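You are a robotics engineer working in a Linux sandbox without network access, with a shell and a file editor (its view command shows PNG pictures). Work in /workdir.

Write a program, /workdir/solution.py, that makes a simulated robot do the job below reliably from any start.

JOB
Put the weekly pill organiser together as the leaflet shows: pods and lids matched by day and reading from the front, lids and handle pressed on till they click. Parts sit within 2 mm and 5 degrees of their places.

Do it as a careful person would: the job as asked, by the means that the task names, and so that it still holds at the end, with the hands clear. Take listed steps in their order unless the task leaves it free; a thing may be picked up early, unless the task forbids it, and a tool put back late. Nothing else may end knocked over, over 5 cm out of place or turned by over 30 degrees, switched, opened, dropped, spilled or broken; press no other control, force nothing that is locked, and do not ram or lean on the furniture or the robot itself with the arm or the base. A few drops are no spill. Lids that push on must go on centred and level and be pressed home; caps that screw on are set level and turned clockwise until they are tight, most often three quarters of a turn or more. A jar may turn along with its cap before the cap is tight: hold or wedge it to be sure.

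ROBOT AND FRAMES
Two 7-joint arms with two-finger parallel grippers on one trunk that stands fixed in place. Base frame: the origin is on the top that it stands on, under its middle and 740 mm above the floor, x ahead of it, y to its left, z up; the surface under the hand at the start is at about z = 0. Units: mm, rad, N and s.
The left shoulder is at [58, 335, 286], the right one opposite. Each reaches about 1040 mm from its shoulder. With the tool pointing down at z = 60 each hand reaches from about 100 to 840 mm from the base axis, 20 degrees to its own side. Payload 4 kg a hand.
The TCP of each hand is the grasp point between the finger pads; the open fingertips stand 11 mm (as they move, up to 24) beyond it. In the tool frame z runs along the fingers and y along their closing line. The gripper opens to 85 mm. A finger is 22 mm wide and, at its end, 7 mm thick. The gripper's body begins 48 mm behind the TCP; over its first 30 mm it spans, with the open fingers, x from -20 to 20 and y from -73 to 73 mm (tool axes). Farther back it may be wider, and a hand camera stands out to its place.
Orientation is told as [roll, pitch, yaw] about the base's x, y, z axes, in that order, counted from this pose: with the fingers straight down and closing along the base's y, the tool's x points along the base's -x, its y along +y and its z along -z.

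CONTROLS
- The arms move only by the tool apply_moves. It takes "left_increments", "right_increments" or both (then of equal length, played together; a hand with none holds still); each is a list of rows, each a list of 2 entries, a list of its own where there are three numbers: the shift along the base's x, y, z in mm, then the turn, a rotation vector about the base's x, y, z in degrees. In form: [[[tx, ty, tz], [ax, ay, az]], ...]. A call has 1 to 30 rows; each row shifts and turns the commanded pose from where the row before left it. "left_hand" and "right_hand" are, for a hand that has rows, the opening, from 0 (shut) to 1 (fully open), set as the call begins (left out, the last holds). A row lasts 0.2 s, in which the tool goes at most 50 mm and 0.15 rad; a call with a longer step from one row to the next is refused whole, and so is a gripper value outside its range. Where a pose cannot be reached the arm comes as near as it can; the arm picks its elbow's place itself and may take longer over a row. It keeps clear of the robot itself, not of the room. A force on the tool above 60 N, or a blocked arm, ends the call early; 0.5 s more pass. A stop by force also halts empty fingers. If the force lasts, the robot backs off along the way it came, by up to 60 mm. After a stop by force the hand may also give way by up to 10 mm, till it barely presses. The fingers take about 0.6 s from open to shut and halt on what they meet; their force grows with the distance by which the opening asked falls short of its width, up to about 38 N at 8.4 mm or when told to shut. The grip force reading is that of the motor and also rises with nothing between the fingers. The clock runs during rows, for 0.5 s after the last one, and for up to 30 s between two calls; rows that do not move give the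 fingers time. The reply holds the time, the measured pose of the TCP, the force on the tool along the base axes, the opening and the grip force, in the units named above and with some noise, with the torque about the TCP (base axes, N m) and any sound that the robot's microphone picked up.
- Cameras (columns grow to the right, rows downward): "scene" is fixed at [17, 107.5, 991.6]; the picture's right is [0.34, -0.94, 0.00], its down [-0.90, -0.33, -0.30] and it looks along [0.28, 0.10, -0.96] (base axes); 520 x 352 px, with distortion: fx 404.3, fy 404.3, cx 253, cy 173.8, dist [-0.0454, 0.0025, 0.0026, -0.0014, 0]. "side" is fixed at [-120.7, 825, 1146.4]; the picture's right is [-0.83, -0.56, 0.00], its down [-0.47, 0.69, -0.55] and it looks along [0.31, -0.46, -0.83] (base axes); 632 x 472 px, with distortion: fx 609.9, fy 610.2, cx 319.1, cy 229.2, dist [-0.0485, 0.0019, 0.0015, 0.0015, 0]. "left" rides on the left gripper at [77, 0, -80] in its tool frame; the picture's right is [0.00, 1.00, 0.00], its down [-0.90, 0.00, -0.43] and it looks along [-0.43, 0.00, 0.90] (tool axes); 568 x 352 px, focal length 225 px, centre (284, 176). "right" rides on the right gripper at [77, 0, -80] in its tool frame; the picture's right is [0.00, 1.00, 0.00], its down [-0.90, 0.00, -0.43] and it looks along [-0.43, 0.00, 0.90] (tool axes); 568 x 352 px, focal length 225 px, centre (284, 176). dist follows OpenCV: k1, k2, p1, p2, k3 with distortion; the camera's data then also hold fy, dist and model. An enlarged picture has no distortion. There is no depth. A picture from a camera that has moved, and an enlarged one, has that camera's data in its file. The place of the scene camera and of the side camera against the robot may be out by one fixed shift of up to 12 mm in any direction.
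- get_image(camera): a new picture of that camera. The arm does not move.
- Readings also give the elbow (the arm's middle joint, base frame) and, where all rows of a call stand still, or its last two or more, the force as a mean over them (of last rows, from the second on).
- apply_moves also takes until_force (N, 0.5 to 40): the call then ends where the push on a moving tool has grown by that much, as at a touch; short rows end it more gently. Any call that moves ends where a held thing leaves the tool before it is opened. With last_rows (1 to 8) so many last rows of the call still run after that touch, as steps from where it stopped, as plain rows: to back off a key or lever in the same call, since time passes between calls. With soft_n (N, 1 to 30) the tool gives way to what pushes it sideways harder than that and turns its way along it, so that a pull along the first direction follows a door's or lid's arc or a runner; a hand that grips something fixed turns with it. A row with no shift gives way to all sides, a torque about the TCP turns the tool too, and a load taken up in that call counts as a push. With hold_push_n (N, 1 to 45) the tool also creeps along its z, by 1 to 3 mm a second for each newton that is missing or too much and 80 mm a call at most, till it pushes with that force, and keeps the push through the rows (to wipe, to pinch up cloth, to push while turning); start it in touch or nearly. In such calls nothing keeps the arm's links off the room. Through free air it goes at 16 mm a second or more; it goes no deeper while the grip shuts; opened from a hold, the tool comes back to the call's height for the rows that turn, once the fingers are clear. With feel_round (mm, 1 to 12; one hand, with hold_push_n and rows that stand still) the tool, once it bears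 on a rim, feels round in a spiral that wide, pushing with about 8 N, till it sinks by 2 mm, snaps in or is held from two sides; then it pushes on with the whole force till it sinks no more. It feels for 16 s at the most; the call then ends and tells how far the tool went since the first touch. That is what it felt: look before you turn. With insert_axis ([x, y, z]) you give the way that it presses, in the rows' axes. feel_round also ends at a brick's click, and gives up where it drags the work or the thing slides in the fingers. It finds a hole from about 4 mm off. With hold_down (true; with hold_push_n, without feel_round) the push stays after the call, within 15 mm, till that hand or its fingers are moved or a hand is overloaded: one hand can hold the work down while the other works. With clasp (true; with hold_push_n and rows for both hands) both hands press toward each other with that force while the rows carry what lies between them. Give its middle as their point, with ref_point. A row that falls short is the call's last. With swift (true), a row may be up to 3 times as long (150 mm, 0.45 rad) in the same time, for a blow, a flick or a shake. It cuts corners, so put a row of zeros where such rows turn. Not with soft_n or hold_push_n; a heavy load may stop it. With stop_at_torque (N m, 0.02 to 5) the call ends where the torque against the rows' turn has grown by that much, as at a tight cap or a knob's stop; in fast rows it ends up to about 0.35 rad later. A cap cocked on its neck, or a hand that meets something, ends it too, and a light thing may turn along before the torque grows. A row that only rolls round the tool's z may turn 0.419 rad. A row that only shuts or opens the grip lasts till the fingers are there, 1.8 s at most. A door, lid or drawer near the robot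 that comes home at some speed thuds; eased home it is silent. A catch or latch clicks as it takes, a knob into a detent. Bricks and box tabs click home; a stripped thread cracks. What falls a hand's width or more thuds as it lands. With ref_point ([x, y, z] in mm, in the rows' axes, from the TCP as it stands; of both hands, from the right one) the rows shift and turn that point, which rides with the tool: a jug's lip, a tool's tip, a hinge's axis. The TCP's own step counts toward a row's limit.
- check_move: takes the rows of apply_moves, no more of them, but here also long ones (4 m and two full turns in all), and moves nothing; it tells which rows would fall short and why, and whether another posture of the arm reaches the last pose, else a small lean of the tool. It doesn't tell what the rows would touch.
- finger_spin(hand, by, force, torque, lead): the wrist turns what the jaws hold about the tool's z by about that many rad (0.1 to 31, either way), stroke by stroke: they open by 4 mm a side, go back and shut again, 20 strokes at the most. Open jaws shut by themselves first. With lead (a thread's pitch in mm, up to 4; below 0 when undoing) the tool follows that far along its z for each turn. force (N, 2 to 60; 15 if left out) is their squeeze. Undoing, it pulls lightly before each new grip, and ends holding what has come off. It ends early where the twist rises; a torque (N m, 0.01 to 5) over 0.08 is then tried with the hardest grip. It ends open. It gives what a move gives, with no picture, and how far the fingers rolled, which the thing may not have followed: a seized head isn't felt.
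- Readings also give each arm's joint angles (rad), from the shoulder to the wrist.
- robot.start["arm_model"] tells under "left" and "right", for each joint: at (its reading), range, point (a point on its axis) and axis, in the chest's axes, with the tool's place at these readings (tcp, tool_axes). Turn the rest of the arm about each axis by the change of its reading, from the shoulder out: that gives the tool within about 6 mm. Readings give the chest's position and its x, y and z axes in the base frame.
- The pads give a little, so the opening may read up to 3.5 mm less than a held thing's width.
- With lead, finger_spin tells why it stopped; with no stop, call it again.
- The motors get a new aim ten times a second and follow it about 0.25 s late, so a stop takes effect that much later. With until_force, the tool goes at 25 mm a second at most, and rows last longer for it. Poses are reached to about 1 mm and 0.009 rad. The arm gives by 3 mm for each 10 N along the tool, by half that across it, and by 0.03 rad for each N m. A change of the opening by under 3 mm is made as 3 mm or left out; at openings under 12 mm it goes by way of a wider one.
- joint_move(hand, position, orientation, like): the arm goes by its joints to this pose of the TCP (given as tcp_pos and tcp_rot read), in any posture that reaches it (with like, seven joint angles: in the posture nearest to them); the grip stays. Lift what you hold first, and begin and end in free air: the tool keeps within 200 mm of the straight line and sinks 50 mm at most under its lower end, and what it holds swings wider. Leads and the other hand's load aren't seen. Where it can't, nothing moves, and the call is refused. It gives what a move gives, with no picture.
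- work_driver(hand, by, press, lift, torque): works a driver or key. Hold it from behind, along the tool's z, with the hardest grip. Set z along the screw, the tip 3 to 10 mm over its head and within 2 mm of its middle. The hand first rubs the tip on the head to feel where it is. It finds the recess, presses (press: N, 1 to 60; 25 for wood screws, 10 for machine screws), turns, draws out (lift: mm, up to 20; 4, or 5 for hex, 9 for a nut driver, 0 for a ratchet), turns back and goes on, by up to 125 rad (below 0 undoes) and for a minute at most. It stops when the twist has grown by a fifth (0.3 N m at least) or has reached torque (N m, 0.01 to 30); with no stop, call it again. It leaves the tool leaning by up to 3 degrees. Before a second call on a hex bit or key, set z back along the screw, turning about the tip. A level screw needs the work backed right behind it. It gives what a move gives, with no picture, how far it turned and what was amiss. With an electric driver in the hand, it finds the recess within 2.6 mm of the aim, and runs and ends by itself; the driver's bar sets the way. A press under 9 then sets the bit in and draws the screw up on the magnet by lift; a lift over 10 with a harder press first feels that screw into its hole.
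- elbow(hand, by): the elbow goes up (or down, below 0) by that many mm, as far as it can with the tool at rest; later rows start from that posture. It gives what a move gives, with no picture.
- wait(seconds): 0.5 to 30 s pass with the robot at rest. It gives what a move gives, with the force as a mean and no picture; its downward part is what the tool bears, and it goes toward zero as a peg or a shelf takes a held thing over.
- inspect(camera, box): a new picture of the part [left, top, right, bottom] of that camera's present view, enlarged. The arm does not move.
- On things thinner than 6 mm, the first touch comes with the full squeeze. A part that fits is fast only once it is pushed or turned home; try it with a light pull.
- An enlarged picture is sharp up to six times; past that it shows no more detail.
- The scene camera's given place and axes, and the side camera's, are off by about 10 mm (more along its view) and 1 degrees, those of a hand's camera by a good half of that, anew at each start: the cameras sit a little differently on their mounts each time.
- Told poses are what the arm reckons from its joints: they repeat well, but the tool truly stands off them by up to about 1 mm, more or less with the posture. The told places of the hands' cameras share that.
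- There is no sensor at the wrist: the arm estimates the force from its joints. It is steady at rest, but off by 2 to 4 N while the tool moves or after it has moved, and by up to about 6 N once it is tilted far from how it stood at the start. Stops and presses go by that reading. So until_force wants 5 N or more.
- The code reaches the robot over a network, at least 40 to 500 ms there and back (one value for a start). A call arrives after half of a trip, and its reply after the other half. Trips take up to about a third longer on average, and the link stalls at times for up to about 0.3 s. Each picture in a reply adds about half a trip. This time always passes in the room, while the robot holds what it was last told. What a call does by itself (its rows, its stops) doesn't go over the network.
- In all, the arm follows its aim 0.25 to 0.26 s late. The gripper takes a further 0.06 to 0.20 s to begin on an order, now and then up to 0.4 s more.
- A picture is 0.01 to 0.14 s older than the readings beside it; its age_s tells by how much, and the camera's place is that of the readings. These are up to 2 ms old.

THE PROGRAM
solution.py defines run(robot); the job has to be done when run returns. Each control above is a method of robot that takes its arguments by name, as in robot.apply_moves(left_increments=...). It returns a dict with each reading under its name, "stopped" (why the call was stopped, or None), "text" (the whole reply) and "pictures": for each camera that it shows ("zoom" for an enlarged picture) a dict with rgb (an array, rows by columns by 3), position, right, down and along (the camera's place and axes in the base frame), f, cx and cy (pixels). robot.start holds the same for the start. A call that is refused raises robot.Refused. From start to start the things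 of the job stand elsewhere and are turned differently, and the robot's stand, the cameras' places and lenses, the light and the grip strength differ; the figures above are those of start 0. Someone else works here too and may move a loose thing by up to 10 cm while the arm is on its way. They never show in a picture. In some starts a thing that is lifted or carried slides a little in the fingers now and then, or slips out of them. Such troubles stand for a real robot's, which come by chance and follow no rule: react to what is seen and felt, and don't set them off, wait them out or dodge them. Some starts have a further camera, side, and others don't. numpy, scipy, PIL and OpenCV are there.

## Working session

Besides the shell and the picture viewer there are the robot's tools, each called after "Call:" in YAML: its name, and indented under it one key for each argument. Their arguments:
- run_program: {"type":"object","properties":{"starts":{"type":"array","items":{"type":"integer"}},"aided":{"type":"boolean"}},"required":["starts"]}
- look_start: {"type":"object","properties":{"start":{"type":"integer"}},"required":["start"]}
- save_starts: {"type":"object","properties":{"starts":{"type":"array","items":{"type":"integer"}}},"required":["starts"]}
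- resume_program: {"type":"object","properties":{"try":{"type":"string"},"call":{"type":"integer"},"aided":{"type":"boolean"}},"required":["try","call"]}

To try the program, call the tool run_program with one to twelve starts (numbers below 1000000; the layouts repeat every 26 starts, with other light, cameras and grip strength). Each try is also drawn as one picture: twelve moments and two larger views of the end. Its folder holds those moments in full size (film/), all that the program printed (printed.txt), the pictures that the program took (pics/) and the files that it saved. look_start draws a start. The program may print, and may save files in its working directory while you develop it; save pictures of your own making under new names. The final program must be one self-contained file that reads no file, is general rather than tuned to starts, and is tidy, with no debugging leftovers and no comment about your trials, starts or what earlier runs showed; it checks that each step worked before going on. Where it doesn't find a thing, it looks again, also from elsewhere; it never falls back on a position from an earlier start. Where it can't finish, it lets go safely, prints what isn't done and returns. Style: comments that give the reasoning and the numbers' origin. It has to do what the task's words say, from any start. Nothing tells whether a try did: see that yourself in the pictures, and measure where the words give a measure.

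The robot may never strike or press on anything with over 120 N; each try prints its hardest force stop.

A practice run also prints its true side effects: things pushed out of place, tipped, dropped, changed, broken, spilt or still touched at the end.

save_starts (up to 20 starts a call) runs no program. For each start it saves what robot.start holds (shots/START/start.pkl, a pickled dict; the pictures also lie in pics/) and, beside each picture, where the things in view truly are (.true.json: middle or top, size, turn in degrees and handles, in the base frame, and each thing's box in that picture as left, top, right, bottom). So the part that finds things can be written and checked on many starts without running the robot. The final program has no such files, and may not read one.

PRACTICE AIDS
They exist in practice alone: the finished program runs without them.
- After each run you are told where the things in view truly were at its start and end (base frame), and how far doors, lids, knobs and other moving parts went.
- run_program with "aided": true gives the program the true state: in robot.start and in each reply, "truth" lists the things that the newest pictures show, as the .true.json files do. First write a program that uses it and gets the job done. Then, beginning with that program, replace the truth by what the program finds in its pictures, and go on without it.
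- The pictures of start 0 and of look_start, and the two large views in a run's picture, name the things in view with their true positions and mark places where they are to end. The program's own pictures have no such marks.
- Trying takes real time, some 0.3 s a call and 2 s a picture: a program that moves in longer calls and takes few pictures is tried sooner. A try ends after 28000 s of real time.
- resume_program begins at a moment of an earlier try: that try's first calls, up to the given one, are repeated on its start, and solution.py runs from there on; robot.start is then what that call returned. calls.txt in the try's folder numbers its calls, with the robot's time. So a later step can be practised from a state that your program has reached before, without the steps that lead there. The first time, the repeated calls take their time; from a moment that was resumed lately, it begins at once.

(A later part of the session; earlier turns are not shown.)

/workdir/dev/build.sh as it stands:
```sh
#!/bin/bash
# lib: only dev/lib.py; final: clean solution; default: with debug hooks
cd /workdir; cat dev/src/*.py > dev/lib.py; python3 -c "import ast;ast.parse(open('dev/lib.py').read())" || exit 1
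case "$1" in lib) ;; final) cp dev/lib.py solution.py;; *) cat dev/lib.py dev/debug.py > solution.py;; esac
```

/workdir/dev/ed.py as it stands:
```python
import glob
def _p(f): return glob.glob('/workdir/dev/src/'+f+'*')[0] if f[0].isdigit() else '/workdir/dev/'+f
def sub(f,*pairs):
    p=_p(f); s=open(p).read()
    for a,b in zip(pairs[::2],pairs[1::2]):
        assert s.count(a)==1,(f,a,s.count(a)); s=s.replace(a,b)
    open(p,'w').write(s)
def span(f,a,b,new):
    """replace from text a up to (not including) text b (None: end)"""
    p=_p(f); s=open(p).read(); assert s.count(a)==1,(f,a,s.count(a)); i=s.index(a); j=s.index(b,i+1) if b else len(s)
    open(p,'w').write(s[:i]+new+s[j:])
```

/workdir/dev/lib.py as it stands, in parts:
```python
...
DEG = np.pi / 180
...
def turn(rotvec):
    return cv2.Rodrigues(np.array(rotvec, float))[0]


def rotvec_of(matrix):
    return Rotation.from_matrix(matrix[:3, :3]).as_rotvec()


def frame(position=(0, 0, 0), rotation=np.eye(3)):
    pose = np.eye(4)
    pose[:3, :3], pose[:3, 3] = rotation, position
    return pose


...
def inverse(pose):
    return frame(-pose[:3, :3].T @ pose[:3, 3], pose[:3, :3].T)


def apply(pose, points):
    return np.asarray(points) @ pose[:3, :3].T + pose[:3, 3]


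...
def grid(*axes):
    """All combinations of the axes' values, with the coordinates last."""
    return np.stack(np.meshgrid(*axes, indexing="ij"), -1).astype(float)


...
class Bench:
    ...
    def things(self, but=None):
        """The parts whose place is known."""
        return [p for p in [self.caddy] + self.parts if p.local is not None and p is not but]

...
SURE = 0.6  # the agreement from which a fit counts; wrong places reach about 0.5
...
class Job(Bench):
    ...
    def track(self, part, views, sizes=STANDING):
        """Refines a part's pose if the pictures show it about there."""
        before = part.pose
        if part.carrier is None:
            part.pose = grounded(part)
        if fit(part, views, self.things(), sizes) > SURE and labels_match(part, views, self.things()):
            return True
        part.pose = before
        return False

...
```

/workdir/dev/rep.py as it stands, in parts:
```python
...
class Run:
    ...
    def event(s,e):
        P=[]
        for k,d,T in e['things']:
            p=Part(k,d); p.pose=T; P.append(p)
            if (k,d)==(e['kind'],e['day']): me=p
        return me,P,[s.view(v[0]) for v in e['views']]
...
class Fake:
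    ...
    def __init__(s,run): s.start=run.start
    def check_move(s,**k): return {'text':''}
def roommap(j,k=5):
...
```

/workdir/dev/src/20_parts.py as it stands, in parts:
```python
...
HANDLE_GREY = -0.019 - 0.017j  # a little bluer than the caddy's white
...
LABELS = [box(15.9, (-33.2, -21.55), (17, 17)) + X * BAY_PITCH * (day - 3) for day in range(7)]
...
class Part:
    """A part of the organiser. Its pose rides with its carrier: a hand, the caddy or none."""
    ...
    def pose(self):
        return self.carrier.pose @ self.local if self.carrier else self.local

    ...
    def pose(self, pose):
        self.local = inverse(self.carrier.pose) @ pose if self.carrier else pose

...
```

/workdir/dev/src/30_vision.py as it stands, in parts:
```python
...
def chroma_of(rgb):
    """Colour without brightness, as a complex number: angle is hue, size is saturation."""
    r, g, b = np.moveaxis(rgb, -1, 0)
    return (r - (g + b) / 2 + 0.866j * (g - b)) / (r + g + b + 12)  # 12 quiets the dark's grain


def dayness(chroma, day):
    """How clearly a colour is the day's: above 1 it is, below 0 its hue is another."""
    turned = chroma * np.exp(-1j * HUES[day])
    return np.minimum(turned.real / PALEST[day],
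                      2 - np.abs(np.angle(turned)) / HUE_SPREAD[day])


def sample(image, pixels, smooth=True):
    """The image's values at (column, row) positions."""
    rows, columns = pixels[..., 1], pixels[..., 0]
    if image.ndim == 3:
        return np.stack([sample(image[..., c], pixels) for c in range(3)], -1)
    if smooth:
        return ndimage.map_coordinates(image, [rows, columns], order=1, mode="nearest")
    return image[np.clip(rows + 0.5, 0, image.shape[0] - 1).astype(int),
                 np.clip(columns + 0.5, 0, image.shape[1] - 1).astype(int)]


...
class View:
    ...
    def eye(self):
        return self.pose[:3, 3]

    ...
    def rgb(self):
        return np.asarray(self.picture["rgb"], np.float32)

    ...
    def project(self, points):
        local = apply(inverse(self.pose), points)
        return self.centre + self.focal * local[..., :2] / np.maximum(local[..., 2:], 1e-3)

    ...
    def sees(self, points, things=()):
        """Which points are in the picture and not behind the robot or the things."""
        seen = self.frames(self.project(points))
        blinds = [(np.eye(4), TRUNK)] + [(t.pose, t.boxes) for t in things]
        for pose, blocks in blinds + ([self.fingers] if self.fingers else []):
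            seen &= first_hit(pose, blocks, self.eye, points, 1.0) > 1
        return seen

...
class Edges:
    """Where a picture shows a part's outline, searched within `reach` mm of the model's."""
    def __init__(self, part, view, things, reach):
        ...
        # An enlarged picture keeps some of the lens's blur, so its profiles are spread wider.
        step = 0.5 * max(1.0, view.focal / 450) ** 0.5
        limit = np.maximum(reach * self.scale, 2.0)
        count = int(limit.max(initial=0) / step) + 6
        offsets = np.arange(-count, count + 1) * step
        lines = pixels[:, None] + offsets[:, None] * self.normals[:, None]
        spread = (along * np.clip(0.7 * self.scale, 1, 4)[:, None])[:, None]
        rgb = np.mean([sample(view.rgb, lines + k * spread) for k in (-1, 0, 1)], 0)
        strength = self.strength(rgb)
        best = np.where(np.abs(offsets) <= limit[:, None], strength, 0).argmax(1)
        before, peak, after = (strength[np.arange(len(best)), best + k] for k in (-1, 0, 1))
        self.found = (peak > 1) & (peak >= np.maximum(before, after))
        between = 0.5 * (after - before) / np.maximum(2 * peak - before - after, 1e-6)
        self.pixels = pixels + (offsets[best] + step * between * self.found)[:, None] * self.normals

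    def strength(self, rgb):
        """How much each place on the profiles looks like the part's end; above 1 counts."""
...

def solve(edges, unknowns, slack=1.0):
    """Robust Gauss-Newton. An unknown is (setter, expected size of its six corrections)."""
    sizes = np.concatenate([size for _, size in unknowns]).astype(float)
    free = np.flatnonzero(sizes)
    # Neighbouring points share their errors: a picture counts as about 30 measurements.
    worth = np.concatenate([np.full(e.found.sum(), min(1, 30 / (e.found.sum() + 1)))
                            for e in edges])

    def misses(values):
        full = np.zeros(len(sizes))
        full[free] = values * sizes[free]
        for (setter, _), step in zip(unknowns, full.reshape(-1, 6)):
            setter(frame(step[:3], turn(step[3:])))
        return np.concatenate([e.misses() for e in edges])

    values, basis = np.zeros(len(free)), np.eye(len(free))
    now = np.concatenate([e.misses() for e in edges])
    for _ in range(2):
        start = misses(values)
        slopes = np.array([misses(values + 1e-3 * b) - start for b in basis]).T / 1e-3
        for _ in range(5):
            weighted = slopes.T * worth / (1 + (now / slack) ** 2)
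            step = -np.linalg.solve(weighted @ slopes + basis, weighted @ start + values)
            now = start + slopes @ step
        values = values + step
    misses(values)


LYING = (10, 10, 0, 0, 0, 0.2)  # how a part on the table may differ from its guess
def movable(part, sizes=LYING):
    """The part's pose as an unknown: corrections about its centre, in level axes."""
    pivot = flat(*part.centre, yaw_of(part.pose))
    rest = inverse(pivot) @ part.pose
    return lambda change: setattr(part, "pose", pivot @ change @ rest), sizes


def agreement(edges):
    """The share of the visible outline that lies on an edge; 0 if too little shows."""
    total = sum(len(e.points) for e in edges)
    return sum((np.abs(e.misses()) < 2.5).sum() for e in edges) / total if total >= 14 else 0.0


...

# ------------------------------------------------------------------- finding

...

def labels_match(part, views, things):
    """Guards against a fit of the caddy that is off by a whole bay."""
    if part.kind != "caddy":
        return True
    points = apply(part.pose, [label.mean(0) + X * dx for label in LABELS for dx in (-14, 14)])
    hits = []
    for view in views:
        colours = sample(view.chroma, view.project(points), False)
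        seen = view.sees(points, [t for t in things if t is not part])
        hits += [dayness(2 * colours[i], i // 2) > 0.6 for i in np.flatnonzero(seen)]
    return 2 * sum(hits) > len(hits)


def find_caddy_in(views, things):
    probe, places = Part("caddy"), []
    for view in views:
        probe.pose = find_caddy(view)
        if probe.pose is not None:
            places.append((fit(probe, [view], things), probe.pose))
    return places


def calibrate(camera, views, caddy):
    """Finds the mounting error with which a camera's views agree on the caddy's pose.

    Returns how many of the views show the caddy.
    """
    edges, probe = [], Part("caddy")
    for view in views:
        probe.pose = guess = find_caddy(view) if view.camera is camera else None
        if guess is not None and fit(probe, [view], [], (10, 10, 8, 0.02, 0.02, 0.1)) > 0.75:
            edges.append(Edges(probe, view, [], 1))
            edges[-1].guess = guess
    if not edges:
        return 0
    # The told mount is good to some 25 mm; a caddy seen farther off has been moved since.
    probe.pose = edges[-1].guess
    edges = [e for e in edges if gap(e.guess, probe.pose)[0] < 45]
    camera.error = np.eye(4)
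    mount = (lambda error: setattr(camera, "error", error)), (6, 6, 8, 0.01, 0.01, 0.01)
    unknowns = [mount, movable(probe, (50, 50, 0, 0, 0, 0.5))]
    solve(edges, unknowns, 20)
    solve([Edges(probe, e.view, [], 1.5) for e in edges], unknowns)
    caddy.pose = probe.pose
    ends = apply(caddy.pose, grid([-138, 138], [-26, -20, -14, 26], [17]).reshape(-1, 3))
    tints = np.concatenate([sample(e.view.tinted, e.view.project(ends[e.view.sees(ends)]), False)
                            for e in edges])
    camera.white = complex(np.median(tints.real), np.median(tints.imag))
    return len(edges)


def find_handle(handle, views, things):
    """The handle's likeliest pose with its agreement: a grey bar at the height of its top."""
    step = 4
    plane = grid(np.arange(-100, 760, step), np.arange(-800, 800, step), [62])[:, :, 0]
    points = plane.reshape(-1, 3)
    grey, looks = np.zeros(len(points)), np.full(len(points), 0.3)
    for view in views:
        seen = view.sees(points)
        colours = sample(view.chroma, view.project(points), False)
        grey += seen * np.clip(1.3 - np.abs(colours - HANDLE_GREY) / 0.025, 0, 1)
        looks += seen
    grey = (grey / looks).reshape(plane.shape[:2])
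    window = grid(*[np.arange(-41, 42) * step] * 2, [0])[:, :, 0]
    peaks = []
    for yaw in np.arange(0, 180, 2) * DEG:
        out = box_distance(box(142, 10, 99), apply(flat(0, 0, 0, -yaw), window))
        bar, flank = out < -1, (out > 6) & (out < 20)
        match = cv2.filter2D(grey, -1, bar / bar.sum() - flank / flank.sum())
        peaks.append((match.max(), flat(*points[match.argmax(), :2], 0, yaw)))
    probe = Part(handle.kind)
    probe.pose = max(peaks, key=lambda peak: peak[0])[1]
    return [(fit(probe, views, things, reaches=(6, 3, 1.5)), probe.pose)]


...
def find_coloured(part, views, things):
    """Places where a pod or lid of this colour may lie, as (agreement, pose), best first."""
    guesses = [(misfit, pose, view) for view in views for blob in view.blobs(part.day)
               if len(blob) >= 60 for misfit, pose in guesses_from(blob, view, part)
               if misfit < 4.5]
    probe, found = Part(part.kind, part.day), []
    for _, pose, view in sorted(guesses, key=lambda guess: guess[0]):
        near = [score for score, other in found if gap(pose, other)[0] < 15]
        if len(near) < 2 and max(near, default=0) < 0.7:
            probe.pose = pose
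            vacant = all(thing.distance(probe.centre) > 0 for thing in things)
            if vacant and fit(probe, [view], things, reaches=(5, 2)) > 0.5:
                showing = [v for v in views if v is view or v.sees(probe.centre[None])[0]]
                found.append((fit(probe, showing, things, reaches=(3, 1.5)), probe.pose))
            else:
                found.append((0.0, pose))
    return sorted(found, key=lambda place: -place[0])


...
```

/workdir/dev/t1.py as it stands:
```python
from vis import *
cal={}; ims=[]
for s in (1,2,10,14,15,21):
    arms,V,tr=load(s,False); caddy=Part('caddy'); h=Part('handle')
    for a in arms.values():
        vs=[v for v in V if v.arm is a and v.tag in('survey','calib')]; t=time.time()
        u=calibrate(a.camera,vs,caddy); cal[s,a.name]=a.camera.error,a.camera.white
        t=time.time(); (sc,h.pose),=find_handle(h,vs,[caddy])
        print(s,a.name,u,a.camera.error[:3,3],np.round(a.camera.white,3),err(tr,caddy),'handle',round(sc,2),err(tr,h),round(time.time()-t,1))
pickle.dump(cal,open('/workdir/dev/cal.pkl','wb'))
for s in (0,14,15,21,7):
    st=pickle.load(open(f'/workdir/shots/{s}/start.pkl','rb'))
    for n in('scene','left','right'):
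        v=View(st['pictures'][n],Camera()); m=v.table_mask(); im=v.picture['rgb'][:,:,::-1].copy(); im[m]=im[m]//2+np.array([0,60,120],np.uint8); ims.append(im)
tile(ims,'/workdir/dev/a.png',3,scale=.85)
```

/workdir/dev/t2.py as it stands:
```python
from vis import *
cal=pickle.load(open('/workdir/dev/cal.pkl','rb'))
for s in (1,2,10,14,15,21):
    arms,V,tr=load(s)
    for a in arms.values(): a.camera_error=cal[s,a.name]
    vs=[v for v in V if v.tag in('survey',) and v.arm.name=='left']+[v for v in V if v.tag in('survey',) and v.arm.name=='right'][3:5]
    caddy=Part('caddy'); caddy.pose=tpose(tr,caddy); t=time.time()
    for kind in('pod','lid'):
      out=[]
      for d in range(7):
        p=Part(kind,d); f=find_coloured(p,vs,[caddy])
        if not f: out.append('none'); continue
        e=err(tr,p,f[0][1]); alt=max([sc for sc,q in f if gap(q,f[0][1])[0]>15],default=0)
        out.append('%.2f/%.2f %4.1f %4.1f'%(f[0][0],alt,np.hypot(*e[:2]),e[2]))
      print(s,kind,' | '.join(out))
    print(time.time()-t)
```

View /workdir/dev/a.png

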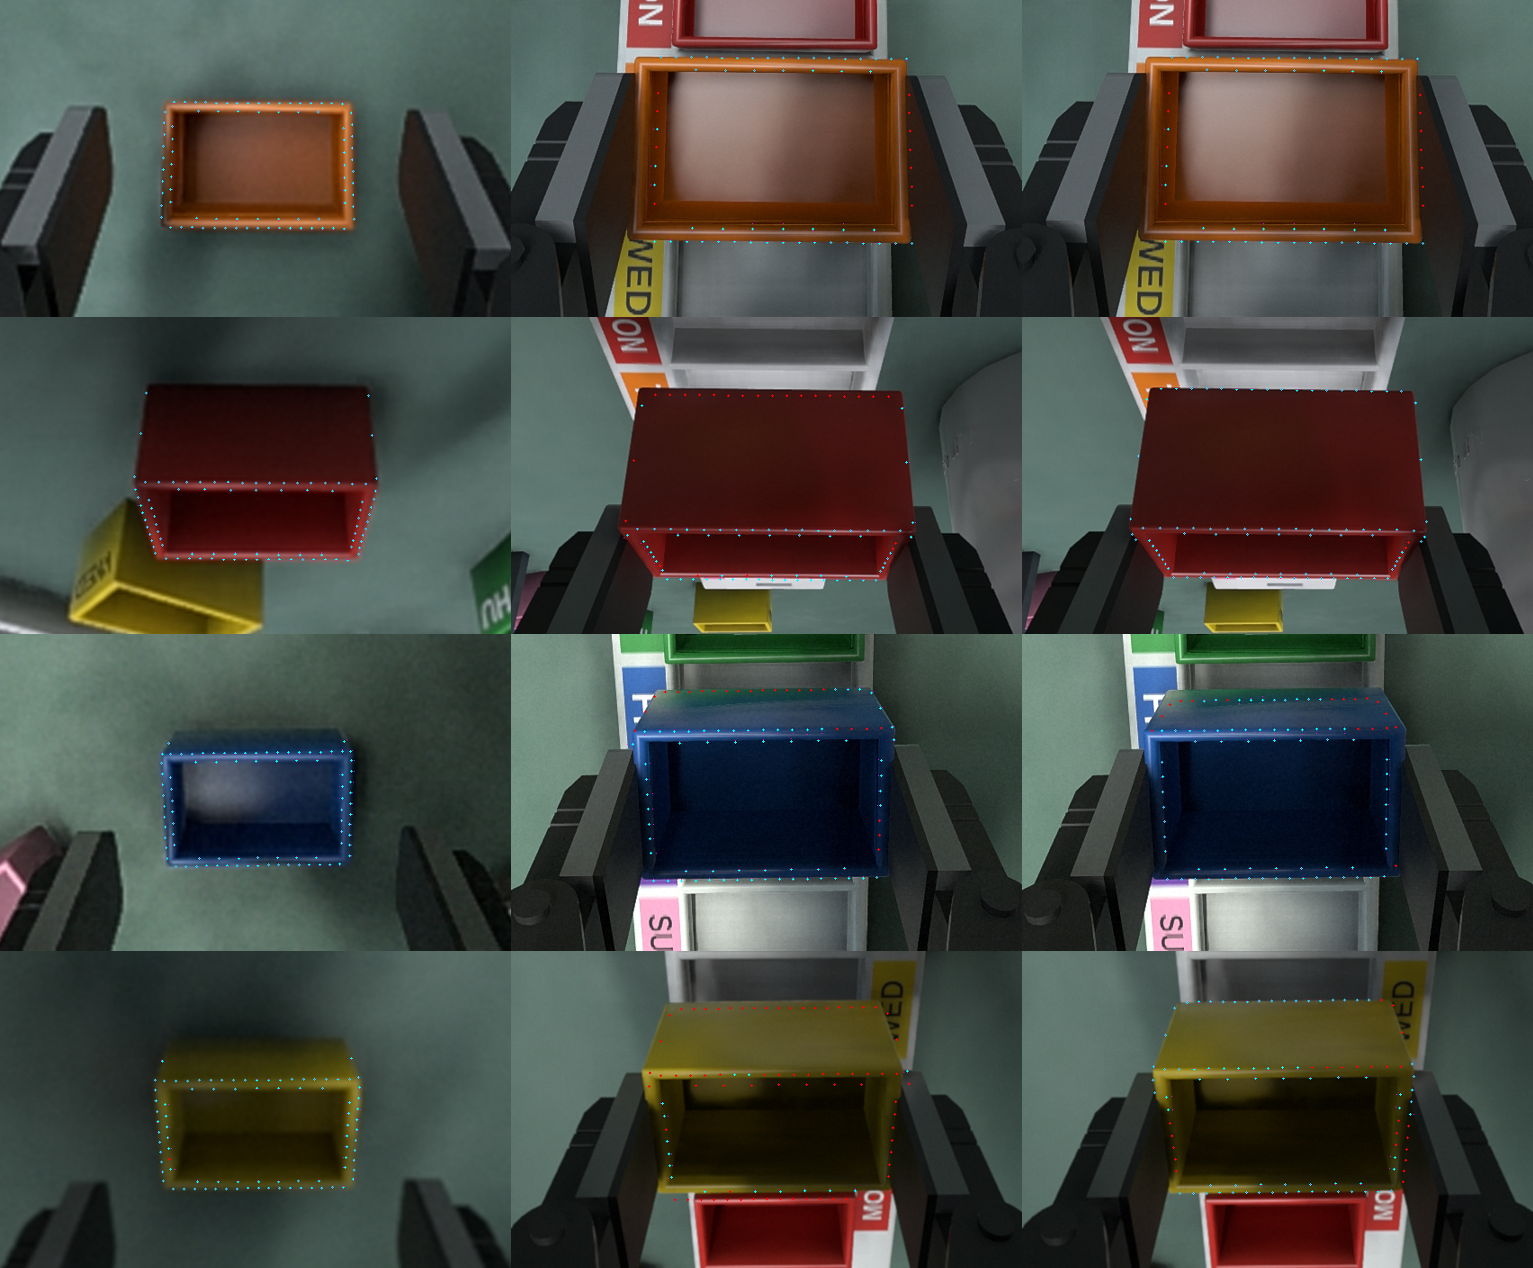

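```bash
cd /workdir/dev; python3 - <<'EOF'
from ed import *
span('30','        strength = self.strength(rgb)','def solve(','''        strength, self.trust = self.profile(rgb)
        before, after = np.roll(strength, 1, 1), np.roll(strength, -1, 1)
        peaks = (strength > np.maximum(before, after)) & (np.abs(offsets) <= limit[:, None])
        exact = offsets + step * 0.5 * (after - before) / np.maximum(2 * strength - before - after, 1e-6)
        best = np.argsort(-strength * peaks, 1)[:, :4]
        self.offsets, strength, self.trust = (np.take_along_axis(values * peaks, best, 1)
                                              for values in (exact, strength, self.trust))
        self.weights = (strength > 1) * self.trust * np.minimum(0.4 + strength / 10, 1)
        # Half a pixel of noise; a rounded edge shifts with the light by 0.2 to 0.3 mm.
        self.scatter = np.hypot(0.5, np.where(self.ridge, 0.3, 0.2) * self.scale)
        self.origins = pixels
        self.choose(np.zeros(len(pixels), int))

    def profile(self, rgb):
        """The edge strength along the profiles (above 1 counts), and how far to trust it."""
        def fall(values, width=1.2):
            return -ndimage.gaussian_filter1d(values, width, axis=1, order=1, mode="nearest")

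        if self.part.kind == "caddy":  # white is the only colour with no weak channel
            white = rgb.min(-1)
            return fall(white) / (0.02 * white.max(1, keepdims=True) + 0.5), np.ones(white.shape)
        own = likeness(self.part, chroma_of(ndimage.gaussian_filter1d(rgb, 1.2, axis=1))
                       - self.view.camera.white)
        # Colour tells which edge it is; the sharper step in brightness tells where. Glossy
        # walls mirror other colours, so a step alone counts too, by half.
        leaving = np.clip(fall(own, 3) * 12 - 0.4, 0, 1)
        border = np.linalg.norm(fall(rgb), axis=-1) * (0.4 + leaving)
        ridge = fall(rgb.max(-1)) * np.roll(own, 3, axis=1)
        inner = self.ridge[:, None]
        return np.where(inner, ridge, border), np.where(inner, 1, np.minimum(0.5 + leaving, 1))

    def choose(self, which):
        """Settles on one of each point's candidate edges."""
        index = np.arange(len(which)), which
        self.pixels = self.origins + self.offsets[index][:, None] * self.normals
        self.found = self.weights[index] > 0
        self.credit = self.trust[index][self.found]

    def shift_from(self, pixels):
        """How far the model's points now lie outward of these pixels."""
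        return ((self.view.project(apply(self.part.pose, self.points)) - pixels) * self.normals).sum(1)

    def misses(self):
        return (self.shift_from(self.pixels) / self.scatter)[self.found]


def settle(edges, unknown, reach):
    """Chooses the candidate edges that one pose explains best, trying from many poses."""
    setter, sizes = unknown
    steps = np.diag(sizes)[np.flatnonzero(sizes)]
    slopes = []
    for step in steps / 100:
        setter(frame(step[:3], turn(step[3:])))
        slopes.append(100 * np.concatenate([e.shift_from(e.origins) / e.scatter for e in edges]))
    setter(np.eye(4))
    slopes = np.array(slopes)
    offsets = np.concatenate([e.offsets / e.scatter[:, None] for e in edges])
    weights = np.concatenate([e.weights * min(1, 30 / (len(e.points) + 1)) for e in edges])
    per_mm = np.concatenate([e.scale / e.scatter for e in edges])
    # The starts are spread so that they move the outline by up to the reach.
    starts = np.random.default_rng(0).normal(size=(int(20 * reach), len(steps)))
    moved = np.abs(starts @ slopes / per_mm).max(1, initial=1e-6)
    starts *= (np.linspace(0, reach, len(starts)) / moved)[:, None]
    for slack in (4, 3, 2, 1.5, 1, 1):
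        shifts = (starts @ slopes)[..., None]
        support = weights / (1 + ((offsets - shifts) / slack) ** 2 / 2) ** 2
        scores = support.max(-1).sum(1) - 0.2 * (starts ** 2).sum(1)
        normal = (slopes * support.sum(-1)[:, None]) @ slopes.T + np.eye(len(steps))
        starts = np.linalg.solve(normal, ((support * offsets).sum(-1) @ slopes.T)[..., None])[..., 0]
    choices = support[scores.argmax()].argmax(-1)
    for e, which in zip(edges, np.split(choices, np.cumsum([len(e.points) for e in edges]))):
        e.choose(which)


''')
span('30','def agreement(','# ------------------------------------------------------------------- finding','''def colour_matches(part, views, things):
    """Whether the part's colours show where its pose puts them."""
    if part.kind == "caddy":  # its edges alone would also fit a whole bay off
        spots = [(Part("lid", day), label.mean(0) + grid([-14.5, 14.5], [-3, 3], [0]))
                 for day, label in enumerate(LABELS)]
    else:
        low, high = part.boxes[0]
        spots = [(part, grid(*np.linspace(low + 2, high - 2, 4).T))]
    hits = []
    for view in views:
        chroma = view.chroma
        for owner, points in spots:
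            points = apply(part.pose, points.reshape(-1, 3))
            points = points[view.sees(points, [t for t in things if t is not part])]
            hits += list(likeness(owner, sample(chroma, view.project(points), False)) > 0.15)
    return sum(hits) > 0.4 * len(hits)


def fit(part, views, things, sizes=LYING, reach=4):
    """Fits the part's pose to its edges. Returns the share of its outline that agrees."""
    unknown = movable(part, sizes)
    for within in (reach, 1):
        edges = [Edges(part, view, things, within) for view in views]
        settle(edges, movable(part, sizes), within)
        solve(edges, [unknown])
    hits = sum(e.credit[np.abs(e.misses()) < 2.5].sum() for e in edges)
    # The 8 keeps a few points from passing for a part.
    return hits / (sum(len(e.points) for e in edges) + 8) * colour_matches(part, views, things)


''')
span('30','def labels_match','def find_caddy_in','')
sub('30','def sample(','''def likeness(part, chroma):
    """How much a colour is the part's, from 0 to 1."""
    if part.kind == "handle":
        return np.clip(1.25 - np.abs(chroma - HANDLE_GREY) / 0.04, 0, 1)
    return np.clip(dayness(chroma, part.day) - 0.2, 0, 1)


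def sample(''',
'reaches=(6, 3, 1.5)','reach=6','reaches=(5, 2)','reach=5','reaches=(3, 1.5)','reach=3',
'(10, 10, 8, 0.02, 0.02, 0.1)) > 0.75','(10, 10, 8, 0.02, 0.02, 0.1), 5) > 0.72')
sub('70',' > SURE and labels_match(part, views, self.things()):',' > SURE:')
EOF
./build.sh lib; cat > t11.py <<'EOF'
from rep import *
import collections
for n in sys.argv[1:]:
    r=Run(n); o=collections.defaultdict(list); t=time.time()
    for e in r.ev:
        p,P,V=r.event(e); p.pose=e['before']; sc=fit(p,V,P,e['sizes']); d=inverse(e['before']@frame(p.middle))@p.pose@frame(p.middle)
        if e['sizes'][4]>.1: print(n,e['n'],p.name,round(sc,2),d[:3,3],rotvec_of(d)/DEG)
        else: o[p.kind,e['sizes'][2]].append(sc)
    print({k:(round(float(min(v)),2),round(float(np.median(v)),2)) for k,v in o.items()},round((time.time()-t)/len(r.ev),2))
EOF
python3 t11.py 009_start16 009_start21 009_start14 009_start15; python3 t1.py | cut -c1-120; python3 t2.py | grep -v ^15
python3 - <<'EOF'
from rep import *
import collections,re
r=Run('009_start21'); c=collections.Counter()
for k,a,o in r.log[200:]:
    if k=='check_move': c[list(a)[0][:4]+re.sub(r'-?[\d.]+','#',o['text'])[:330]]+=1
for t,n in c.most_common(4): print(n,t)
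EOF
```

```text
009_start16 84 MON pod 0.71 [0.85 0.02 1.28] [0.   0.75 0.46]
009_start16 111 TUE pod 0.69 [-0.05 -0.27 -0.75] [-0.   -0.94 -0.05]
009_start16 138 WED pod 0.73 [-0.12  0.01  0.14] [ 0.    0.46 -0.05]
009_start16 163 THU pod 0.68 [-0.28  0.01  0.24] [-0.    1.44  0.02]
009_start16 251 FRI pod 0.73 [-0.33 -0.08 -0.08] [ 0.    0.41 -0.24]
009_start16 255 FRI pod 0.8 [-2.9   0.07  4.89] [ 0.    5.04 -0.05]
009_start16 280 SAT pod 0.78 [-0.09  0.22  0.63] [-0.    1.2   0.08]
009_start16 303 SUN pod 0.63 [-0.14  0.05  0.37] [0.   0.3  0.33]
{('pod', 0.7): (0.87, 0.91), ('caddy', 0.7): (0.93, 0.95), ('pod', 5): (0.85, 0.86), ('pod', 0.3): (0.67, 0.76)} 0.04
009_start21 123 MON pod 0.73 [ 0.34  0.22 -0.2 ] [0.   0.06 0.1 ]
009_start21 141 MON pod 0.85 [0.12 0.16 0.17] [ 0.    0.39 -0.07]
009_start21 166 TUE pod 0.76 [ 0.31 -0.44  0.08] [-0.    0.16  0.17]
009_start21 193 WED pod 0.68 [ 1.58  1.27 -0.38] [-0.   -0.78  0.25]
{('pod', 0.7): (0.87, 0.9), ('pod', 0.3): (0.67, 0.75), ('caddy', 0.7): (0.95, 0.96), ('pod', 5): (0.87, 0.87)} 0.05
009_start14 73 MON pod 0.78 [-1.35 -0.58  0.4 ] [ 0.    0.08 -0.01]
009_start14 99 TUE pod 0.83 [ 0.29 -2.58 -0.81] [ 0.   -1.54 -0.19]
{('pod', 0.7): (0.91, 0.91), ('pod', 0.3): (0.81, 0.81), ('caddy', 0.7): (0.95, 0.96), ('pod', 5): (0.87, 0.87)} 0.05
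009_start15 81 MON pod 0.9 [-3.54 -0.28  0.71] [ 0.    0.98 -0.4 ]
009_start15 108 TUE pod 0.85 [ 0.15 -0.24 -0.29] [-0.    0.05 -0.16]
009_start15 127 TUE pod 0.85 [-3.   -0.17 -0.2 ] [-0.    0.99 -0.14]
{('pod', 0.7): (0.91, 0.91), ('pod', 0.3): (0.79, 0.81), ('caddy', 0.7): (0.85, 0.93), ('pod', 5): (0.89, 0.9)} 0.05
1 left 6 [-2.11 -3.24 12.59] (-0.026+0j) [-0.71  0.79 -0.31] handle 0.8 [-1.24  3.07 -0.21] 3.0
1 right 6 [-1.   -5.23  8.23] (-0.018-0.002j) [ 0.57 -1.44 -0.48] handle 0.85 [ 0.08 -1.22 -0.13] 2.7
2 left 9 [ 5.48  1.13 -1.04] (-0.007-0.002j) [-1.15 -0.4  -0.29] handle 0.92 [-1.01 -0.5  -0.04] 2.8
2 right 7 [  5.9   -1.73 -15.46] (-0.016-0.009j) [ 0.06 -0.93 -0.2 ] handle 0.93 [ 0.14 -0.79  0.25] 2.5
10 left 7 [-5.77 -2.97  4.65] (-0.003+0.01j) [ 0.3  -0.78 -0.  ] handle 0.93 [-0.   -0.16  0.28] 2.6
10 right 9 [ 2.7  -4.98  0.91] (0.015+0.012j) [-1.07  0.25  0.03] handle 0.84 [-1.57  2.62  0.5 ] 3.0
14 left 9 [ 2.39 -2.96 -9.48] (-0.008-0.002j) [-1.06  1.62  0.08] handle 0.92 [0.16 2.03 0.62] 2.8
14 right 5 [-0.84 -0.4  -3.69] (-0.02-0.003j) [-1.66  1.03 -0.17] handle 0.91 [0.78 2.4  0.36] 3.0
15 left 1 [-0.12  0.85 -3.31] (-0.012-0.005j) [ 2.69 -4.11 -0.05] handle 0.53 [ 1.93 18.72  0.31] 2.5
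15 right 7 [ 3.31 -0.96 -0.64] (-0.011-0.008j) [ 0.33 -1.27  0.33] handle 0.89 [ 0.61 -2.44 -0.08] 2.2
21 left 8 [-5.19  0.42 -2.95] (0.002+0.011j) [ 0.32 -0.29 -0.12] handle 0.92 [ 0.21  0.08 -0.1 ] 2.7
21 right 7 [ 1.46 -2.29 -5.7 ] (-0.007-0j) [-1.48 -0.03 -0.19] handle 0.87 [-1.87  2.59 -0.15] 2.8
1 pod 0.87/0.00  0.4 -0.4 | 0.87/0.50  2.0 -0.2 | 0.88/0.00  0.7 -1.0 | 0.86/0.00  1.8  0.0 | 0.84/0.28  0.6 -0.3 | 0.82/0.00  0.5  0.0 | 0.92/0.00  1.9  0.1
1 lid 0.90/0.45  0.4 -0.0 | 0.85/0.42  0.7 -1.6 | 0.93/0.38  1.3  0.4 | 0.91/0.53  0.5  0.1 | 0.87/0.81  1.4  0.4 | 0.87/0.79  0.1  0.1 | 0.91/0.58  0.9  0.4
5.110732316970825
2 pod 0.97/0.00  0.5  0.2 | 0.96/0.31  0.7  0.5 | 0.98/0.45  0.4  0.5 | 0.95/0.41  1.0  0.4 | 0.95/0.39  0.4  0.7 | 0.96/0.00  1.1  0.6 | 0.98/0.49  0.2 -0.4
2 lid 0.95/0.63  1.2  0.3 | 0.96/0.72  0.3 -0.4 | 0.93/0.38  1.1  0.4 | 0.92/0.39  0.9  0.4 | 0.87/0.62  1.7 -0.3 | 0.95/0.71  0.8  0.4 | 0.95/0.70  1.2 -0.5
5.394929647445679
10 pod 0.93/0.00  0.3 -0.3 | 0.96/0.54  0.5 -0.6 | 0.93/0.00  0.9 -2.4 | 0.95/0.00  0.6  0.6 | 0.95/0.29  0.6 -0.1 | 0.93/0.00  0.3 -0.8 | 0.97/0.00  0.3  0.3
10 lid 0.96/0.61  0.5  0.4 | 0.86/0.54  0.7 -0.1 | 0.92/0.68  1.2 -0.5 | 0.87/0.52  0.4  0.0 | 0.96/0.79  0.7 -0.6 | 0.90/0.72  0.4  0.1 | 0.94/0.64  0.8 -1.2
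5.047359943389893
14 pod 0.98/0.00  2.7  0.4 | 0.98/0.63  3.8  0.4 | 0.98/0.00  2.8  0.2 | 0.93/0.46  2.9  0.2 | 0.94/0.00  3.2  0.0 | 0.96/0.00  2.6  0.4 | 0.98/0.00  3.5  0.0
14 lid 0.94/0.55  0.8  0.8 | 0.95/0.58  2.2  0.2 | 0.93/0.55  1.0  1.3 | 0.94/0.55  2.6  0.1 | 0.84/0.74  1.9  0.5 | 0.86/0.65  2.8  0.3 | 0.95/0.46  1.0  0.3
4.436482906341553
5.4018330574035645
21 pod 0.96/0.00  0.2 -0.6 | 0.96/0.52  0.7  0.6 | 0.98/0.47  0.7 -0.1 | 0.87/0.00  0.4 -0.3 | 0.95/0.00  0.9  0.4 | 0.92/0.00  0.2  1.5 | 0.94/0.00  0.5  0.2
21 lid 0.91/0.56  1.1 -0.0 | 0.85/0.54  0.9 -0.5 | 0.94/0.57  0.7 -0.3 | 0.92/0.38  1.0 -0.2 | 0.86/0.84 1167.8 -86.9 | 0.90/0.64  0.3  0.6 | 0.75/0.62  9.3  0.0
4.775936126708984
150 righright hand would fall short: row # (row #: joint #, # at its end (# is at the shoulder); short by # mm and # rad; another posture of the arm reaches the last pose)
150 righright hand would fall short: row #, # (row #: joint #, # at its end (# is at the shoulder); short by # mm and # rad; another posture of the arm reaches the last pose)
9 leftevery row is in reach
7 leftleft hand would fall short: row #, #, #, #, #, #, #, #, #, #, # (row #: the arm would meet the other arm; short by # mm and # rad; no clear posture reaches the last pose from here; it does with the tool turned by [#, #, #] rad about the base axes)
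```

```bash
cd /workdir; ls; ls dev dev/src runs; wc -l dev/src/*; cat dev/build.sh; cat dev/debug.py
```

```text
dev
pics
runs
shots
solution.py
start0
dev:
a.png
b.png
build.sh
cal.pkl
close.pkl
col.py
debug.py
ed.py
explib.py
fails.py
geo1.py
lib.py
m0.png
m1.png
m2.png
mont.py
rep.py
src
t1.py
t10.py
t11.py
t2.py
t3.py
t4.py
t5.py
t6.py
t7.py
t8.py
t9.py
tile.py
truth.py
vis.py

dev/src:
10_base.py
20_parts.py
30_vision.py
40_room.py
50_arm.py
60_bench.py
65_plan.py
70_job.py

runs:
003_start0
004_start16
005_start16
006_start16
007_start1
007_start10
007_start14
007_start15
007_start2
007_start21
008_start16
008_start21
008_start5
009_start14
009_start15
009_start16
009_start21
  111 dev/src/10_base.py
  150 dev/src/20_parts.py
  455 dev/src/30_vision.py
   87 dev/src/40_room.py
  198 dev/src/50_arm.py
  132 dev/src/60_bench.py
  117 dev/src/65_plan.py
  303 dev/src/70_job.py
 1553 total
#!/bin/bash
# lib: only dev/lib.py; final: clean solution; default: with debug hooks
cd /workdir; cat dev/src/*.py > dev/lib.py; python3 -c "import ast;ast.parse(open('dev/lib.py').read())" || exit 1
case "$1" in lib) ;; final) cp dev/lib.py solution.py;; *) cat dev/lib.py dev/debug.py > solution.py;; esac


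# ---- practice only
import pickle as _pk, traceback as _tb, time as _time
_run = run
_LOG = []
class _Rec:
    def __init__(s, r): s.r = r; s.start = r.start; s.Refused = r.Refused; s.n = 0
    def __getattr__(s, k):
        f = getattr(s.r, k)
        def g(**a):
            s.n += 1
            try: o = f(**a)
            except s.Refused as e:
                print('REFUSED', s.n, k, e); _LOG.append((k, a, None)); raise
            q = dict(o); q['pictures'] = {c: {x: y for x, y in p.items() if x != 'rgb'} for c, p in (o.get('pictures') or {}).items()}
            _LOG.append((k, a, q))
            for l in o['text'].split('\n'):
                if (l.startswith('heard') and 'snap' not in l) or (k == 'apply_moves' and ('out of reach' in l or (l.startswith('stopped') and 'as was asked' not in l))): print('  !', s.n, l[:200])
            return o
        return g
_EV = []
_track = Job.track
def _tr(self, part, views, sizes=STANDING, *a, **k):
    b = part.pose
    snap = [(t.kind, t.day, t.pose) for t in self.things()]
    ok = _track(self, part, views, sizes, *a, **k)
    d = inverse(b @ frame(part.middle)) @ part.pose @ frame(part.middle)
    _EV.append(dict(n=self.robot.n, kind=part.kind, day=part.day, sizes=sizes, ok=ok, before=b, after=part.pose, things=snap,
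                    views=[(v.n, v.camera.error, v.camera.white, v.fingers) for v in views]))
    if (sizes is SLID and (abs(d[:3, 3]).max() > 1.2 or abs(rotvec_of(d)).max() > 2.5 * DEG)) or not ok: print('   track', self.robot.n, part.name, 'SLID' * (sizes is SLID), ok, d[:3, 3].round(2), (rotvec_of(d) / DEG).round(2))
    return ok
Job.track = _tr
_look = Arm.look
def _lk(self, *a, **k):
    v = _look(self, *a, **k); v.n = self.robot.n; return v
Arm.look = _lk
_sv = Job.survey
_X = {}
def _s(self):
    _sv(self)
    _X.update(taken=np.packbits(self.room.taken), poses=[(t.kind, t.day, t.pose) for t in self.things()], cams={a.name: (a.camera.error, a.camera.white, a.camera.table) for a in self.arms})
    print('survey', self.robot.n, self.arms[0].readings['t'], 'missing', [p.name for p in self.parts if p.local is None])
Job.survey = _s
def run(robot):
    r = _Rec(robot); t = _time.process_time()
    try: _run(r)
    except Exception: print(_tb.format_exc())
    import collections
    print('END', dict(collections.Counter(k for k, _, _ in _LOG)), 'cpu', round(_time.process_time() - t))
    st = dict(robot.start); st['pictures'] = {c: {x: y for x, y in p.items() if x != 'rgb'} for c, p in st['pictures'].items()}
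    _pk.dump(dict(start=st, log=_LOG, ev=_EV, **_X), open('log.pkl', 'wb'))
    print('\n' * 2500)
```

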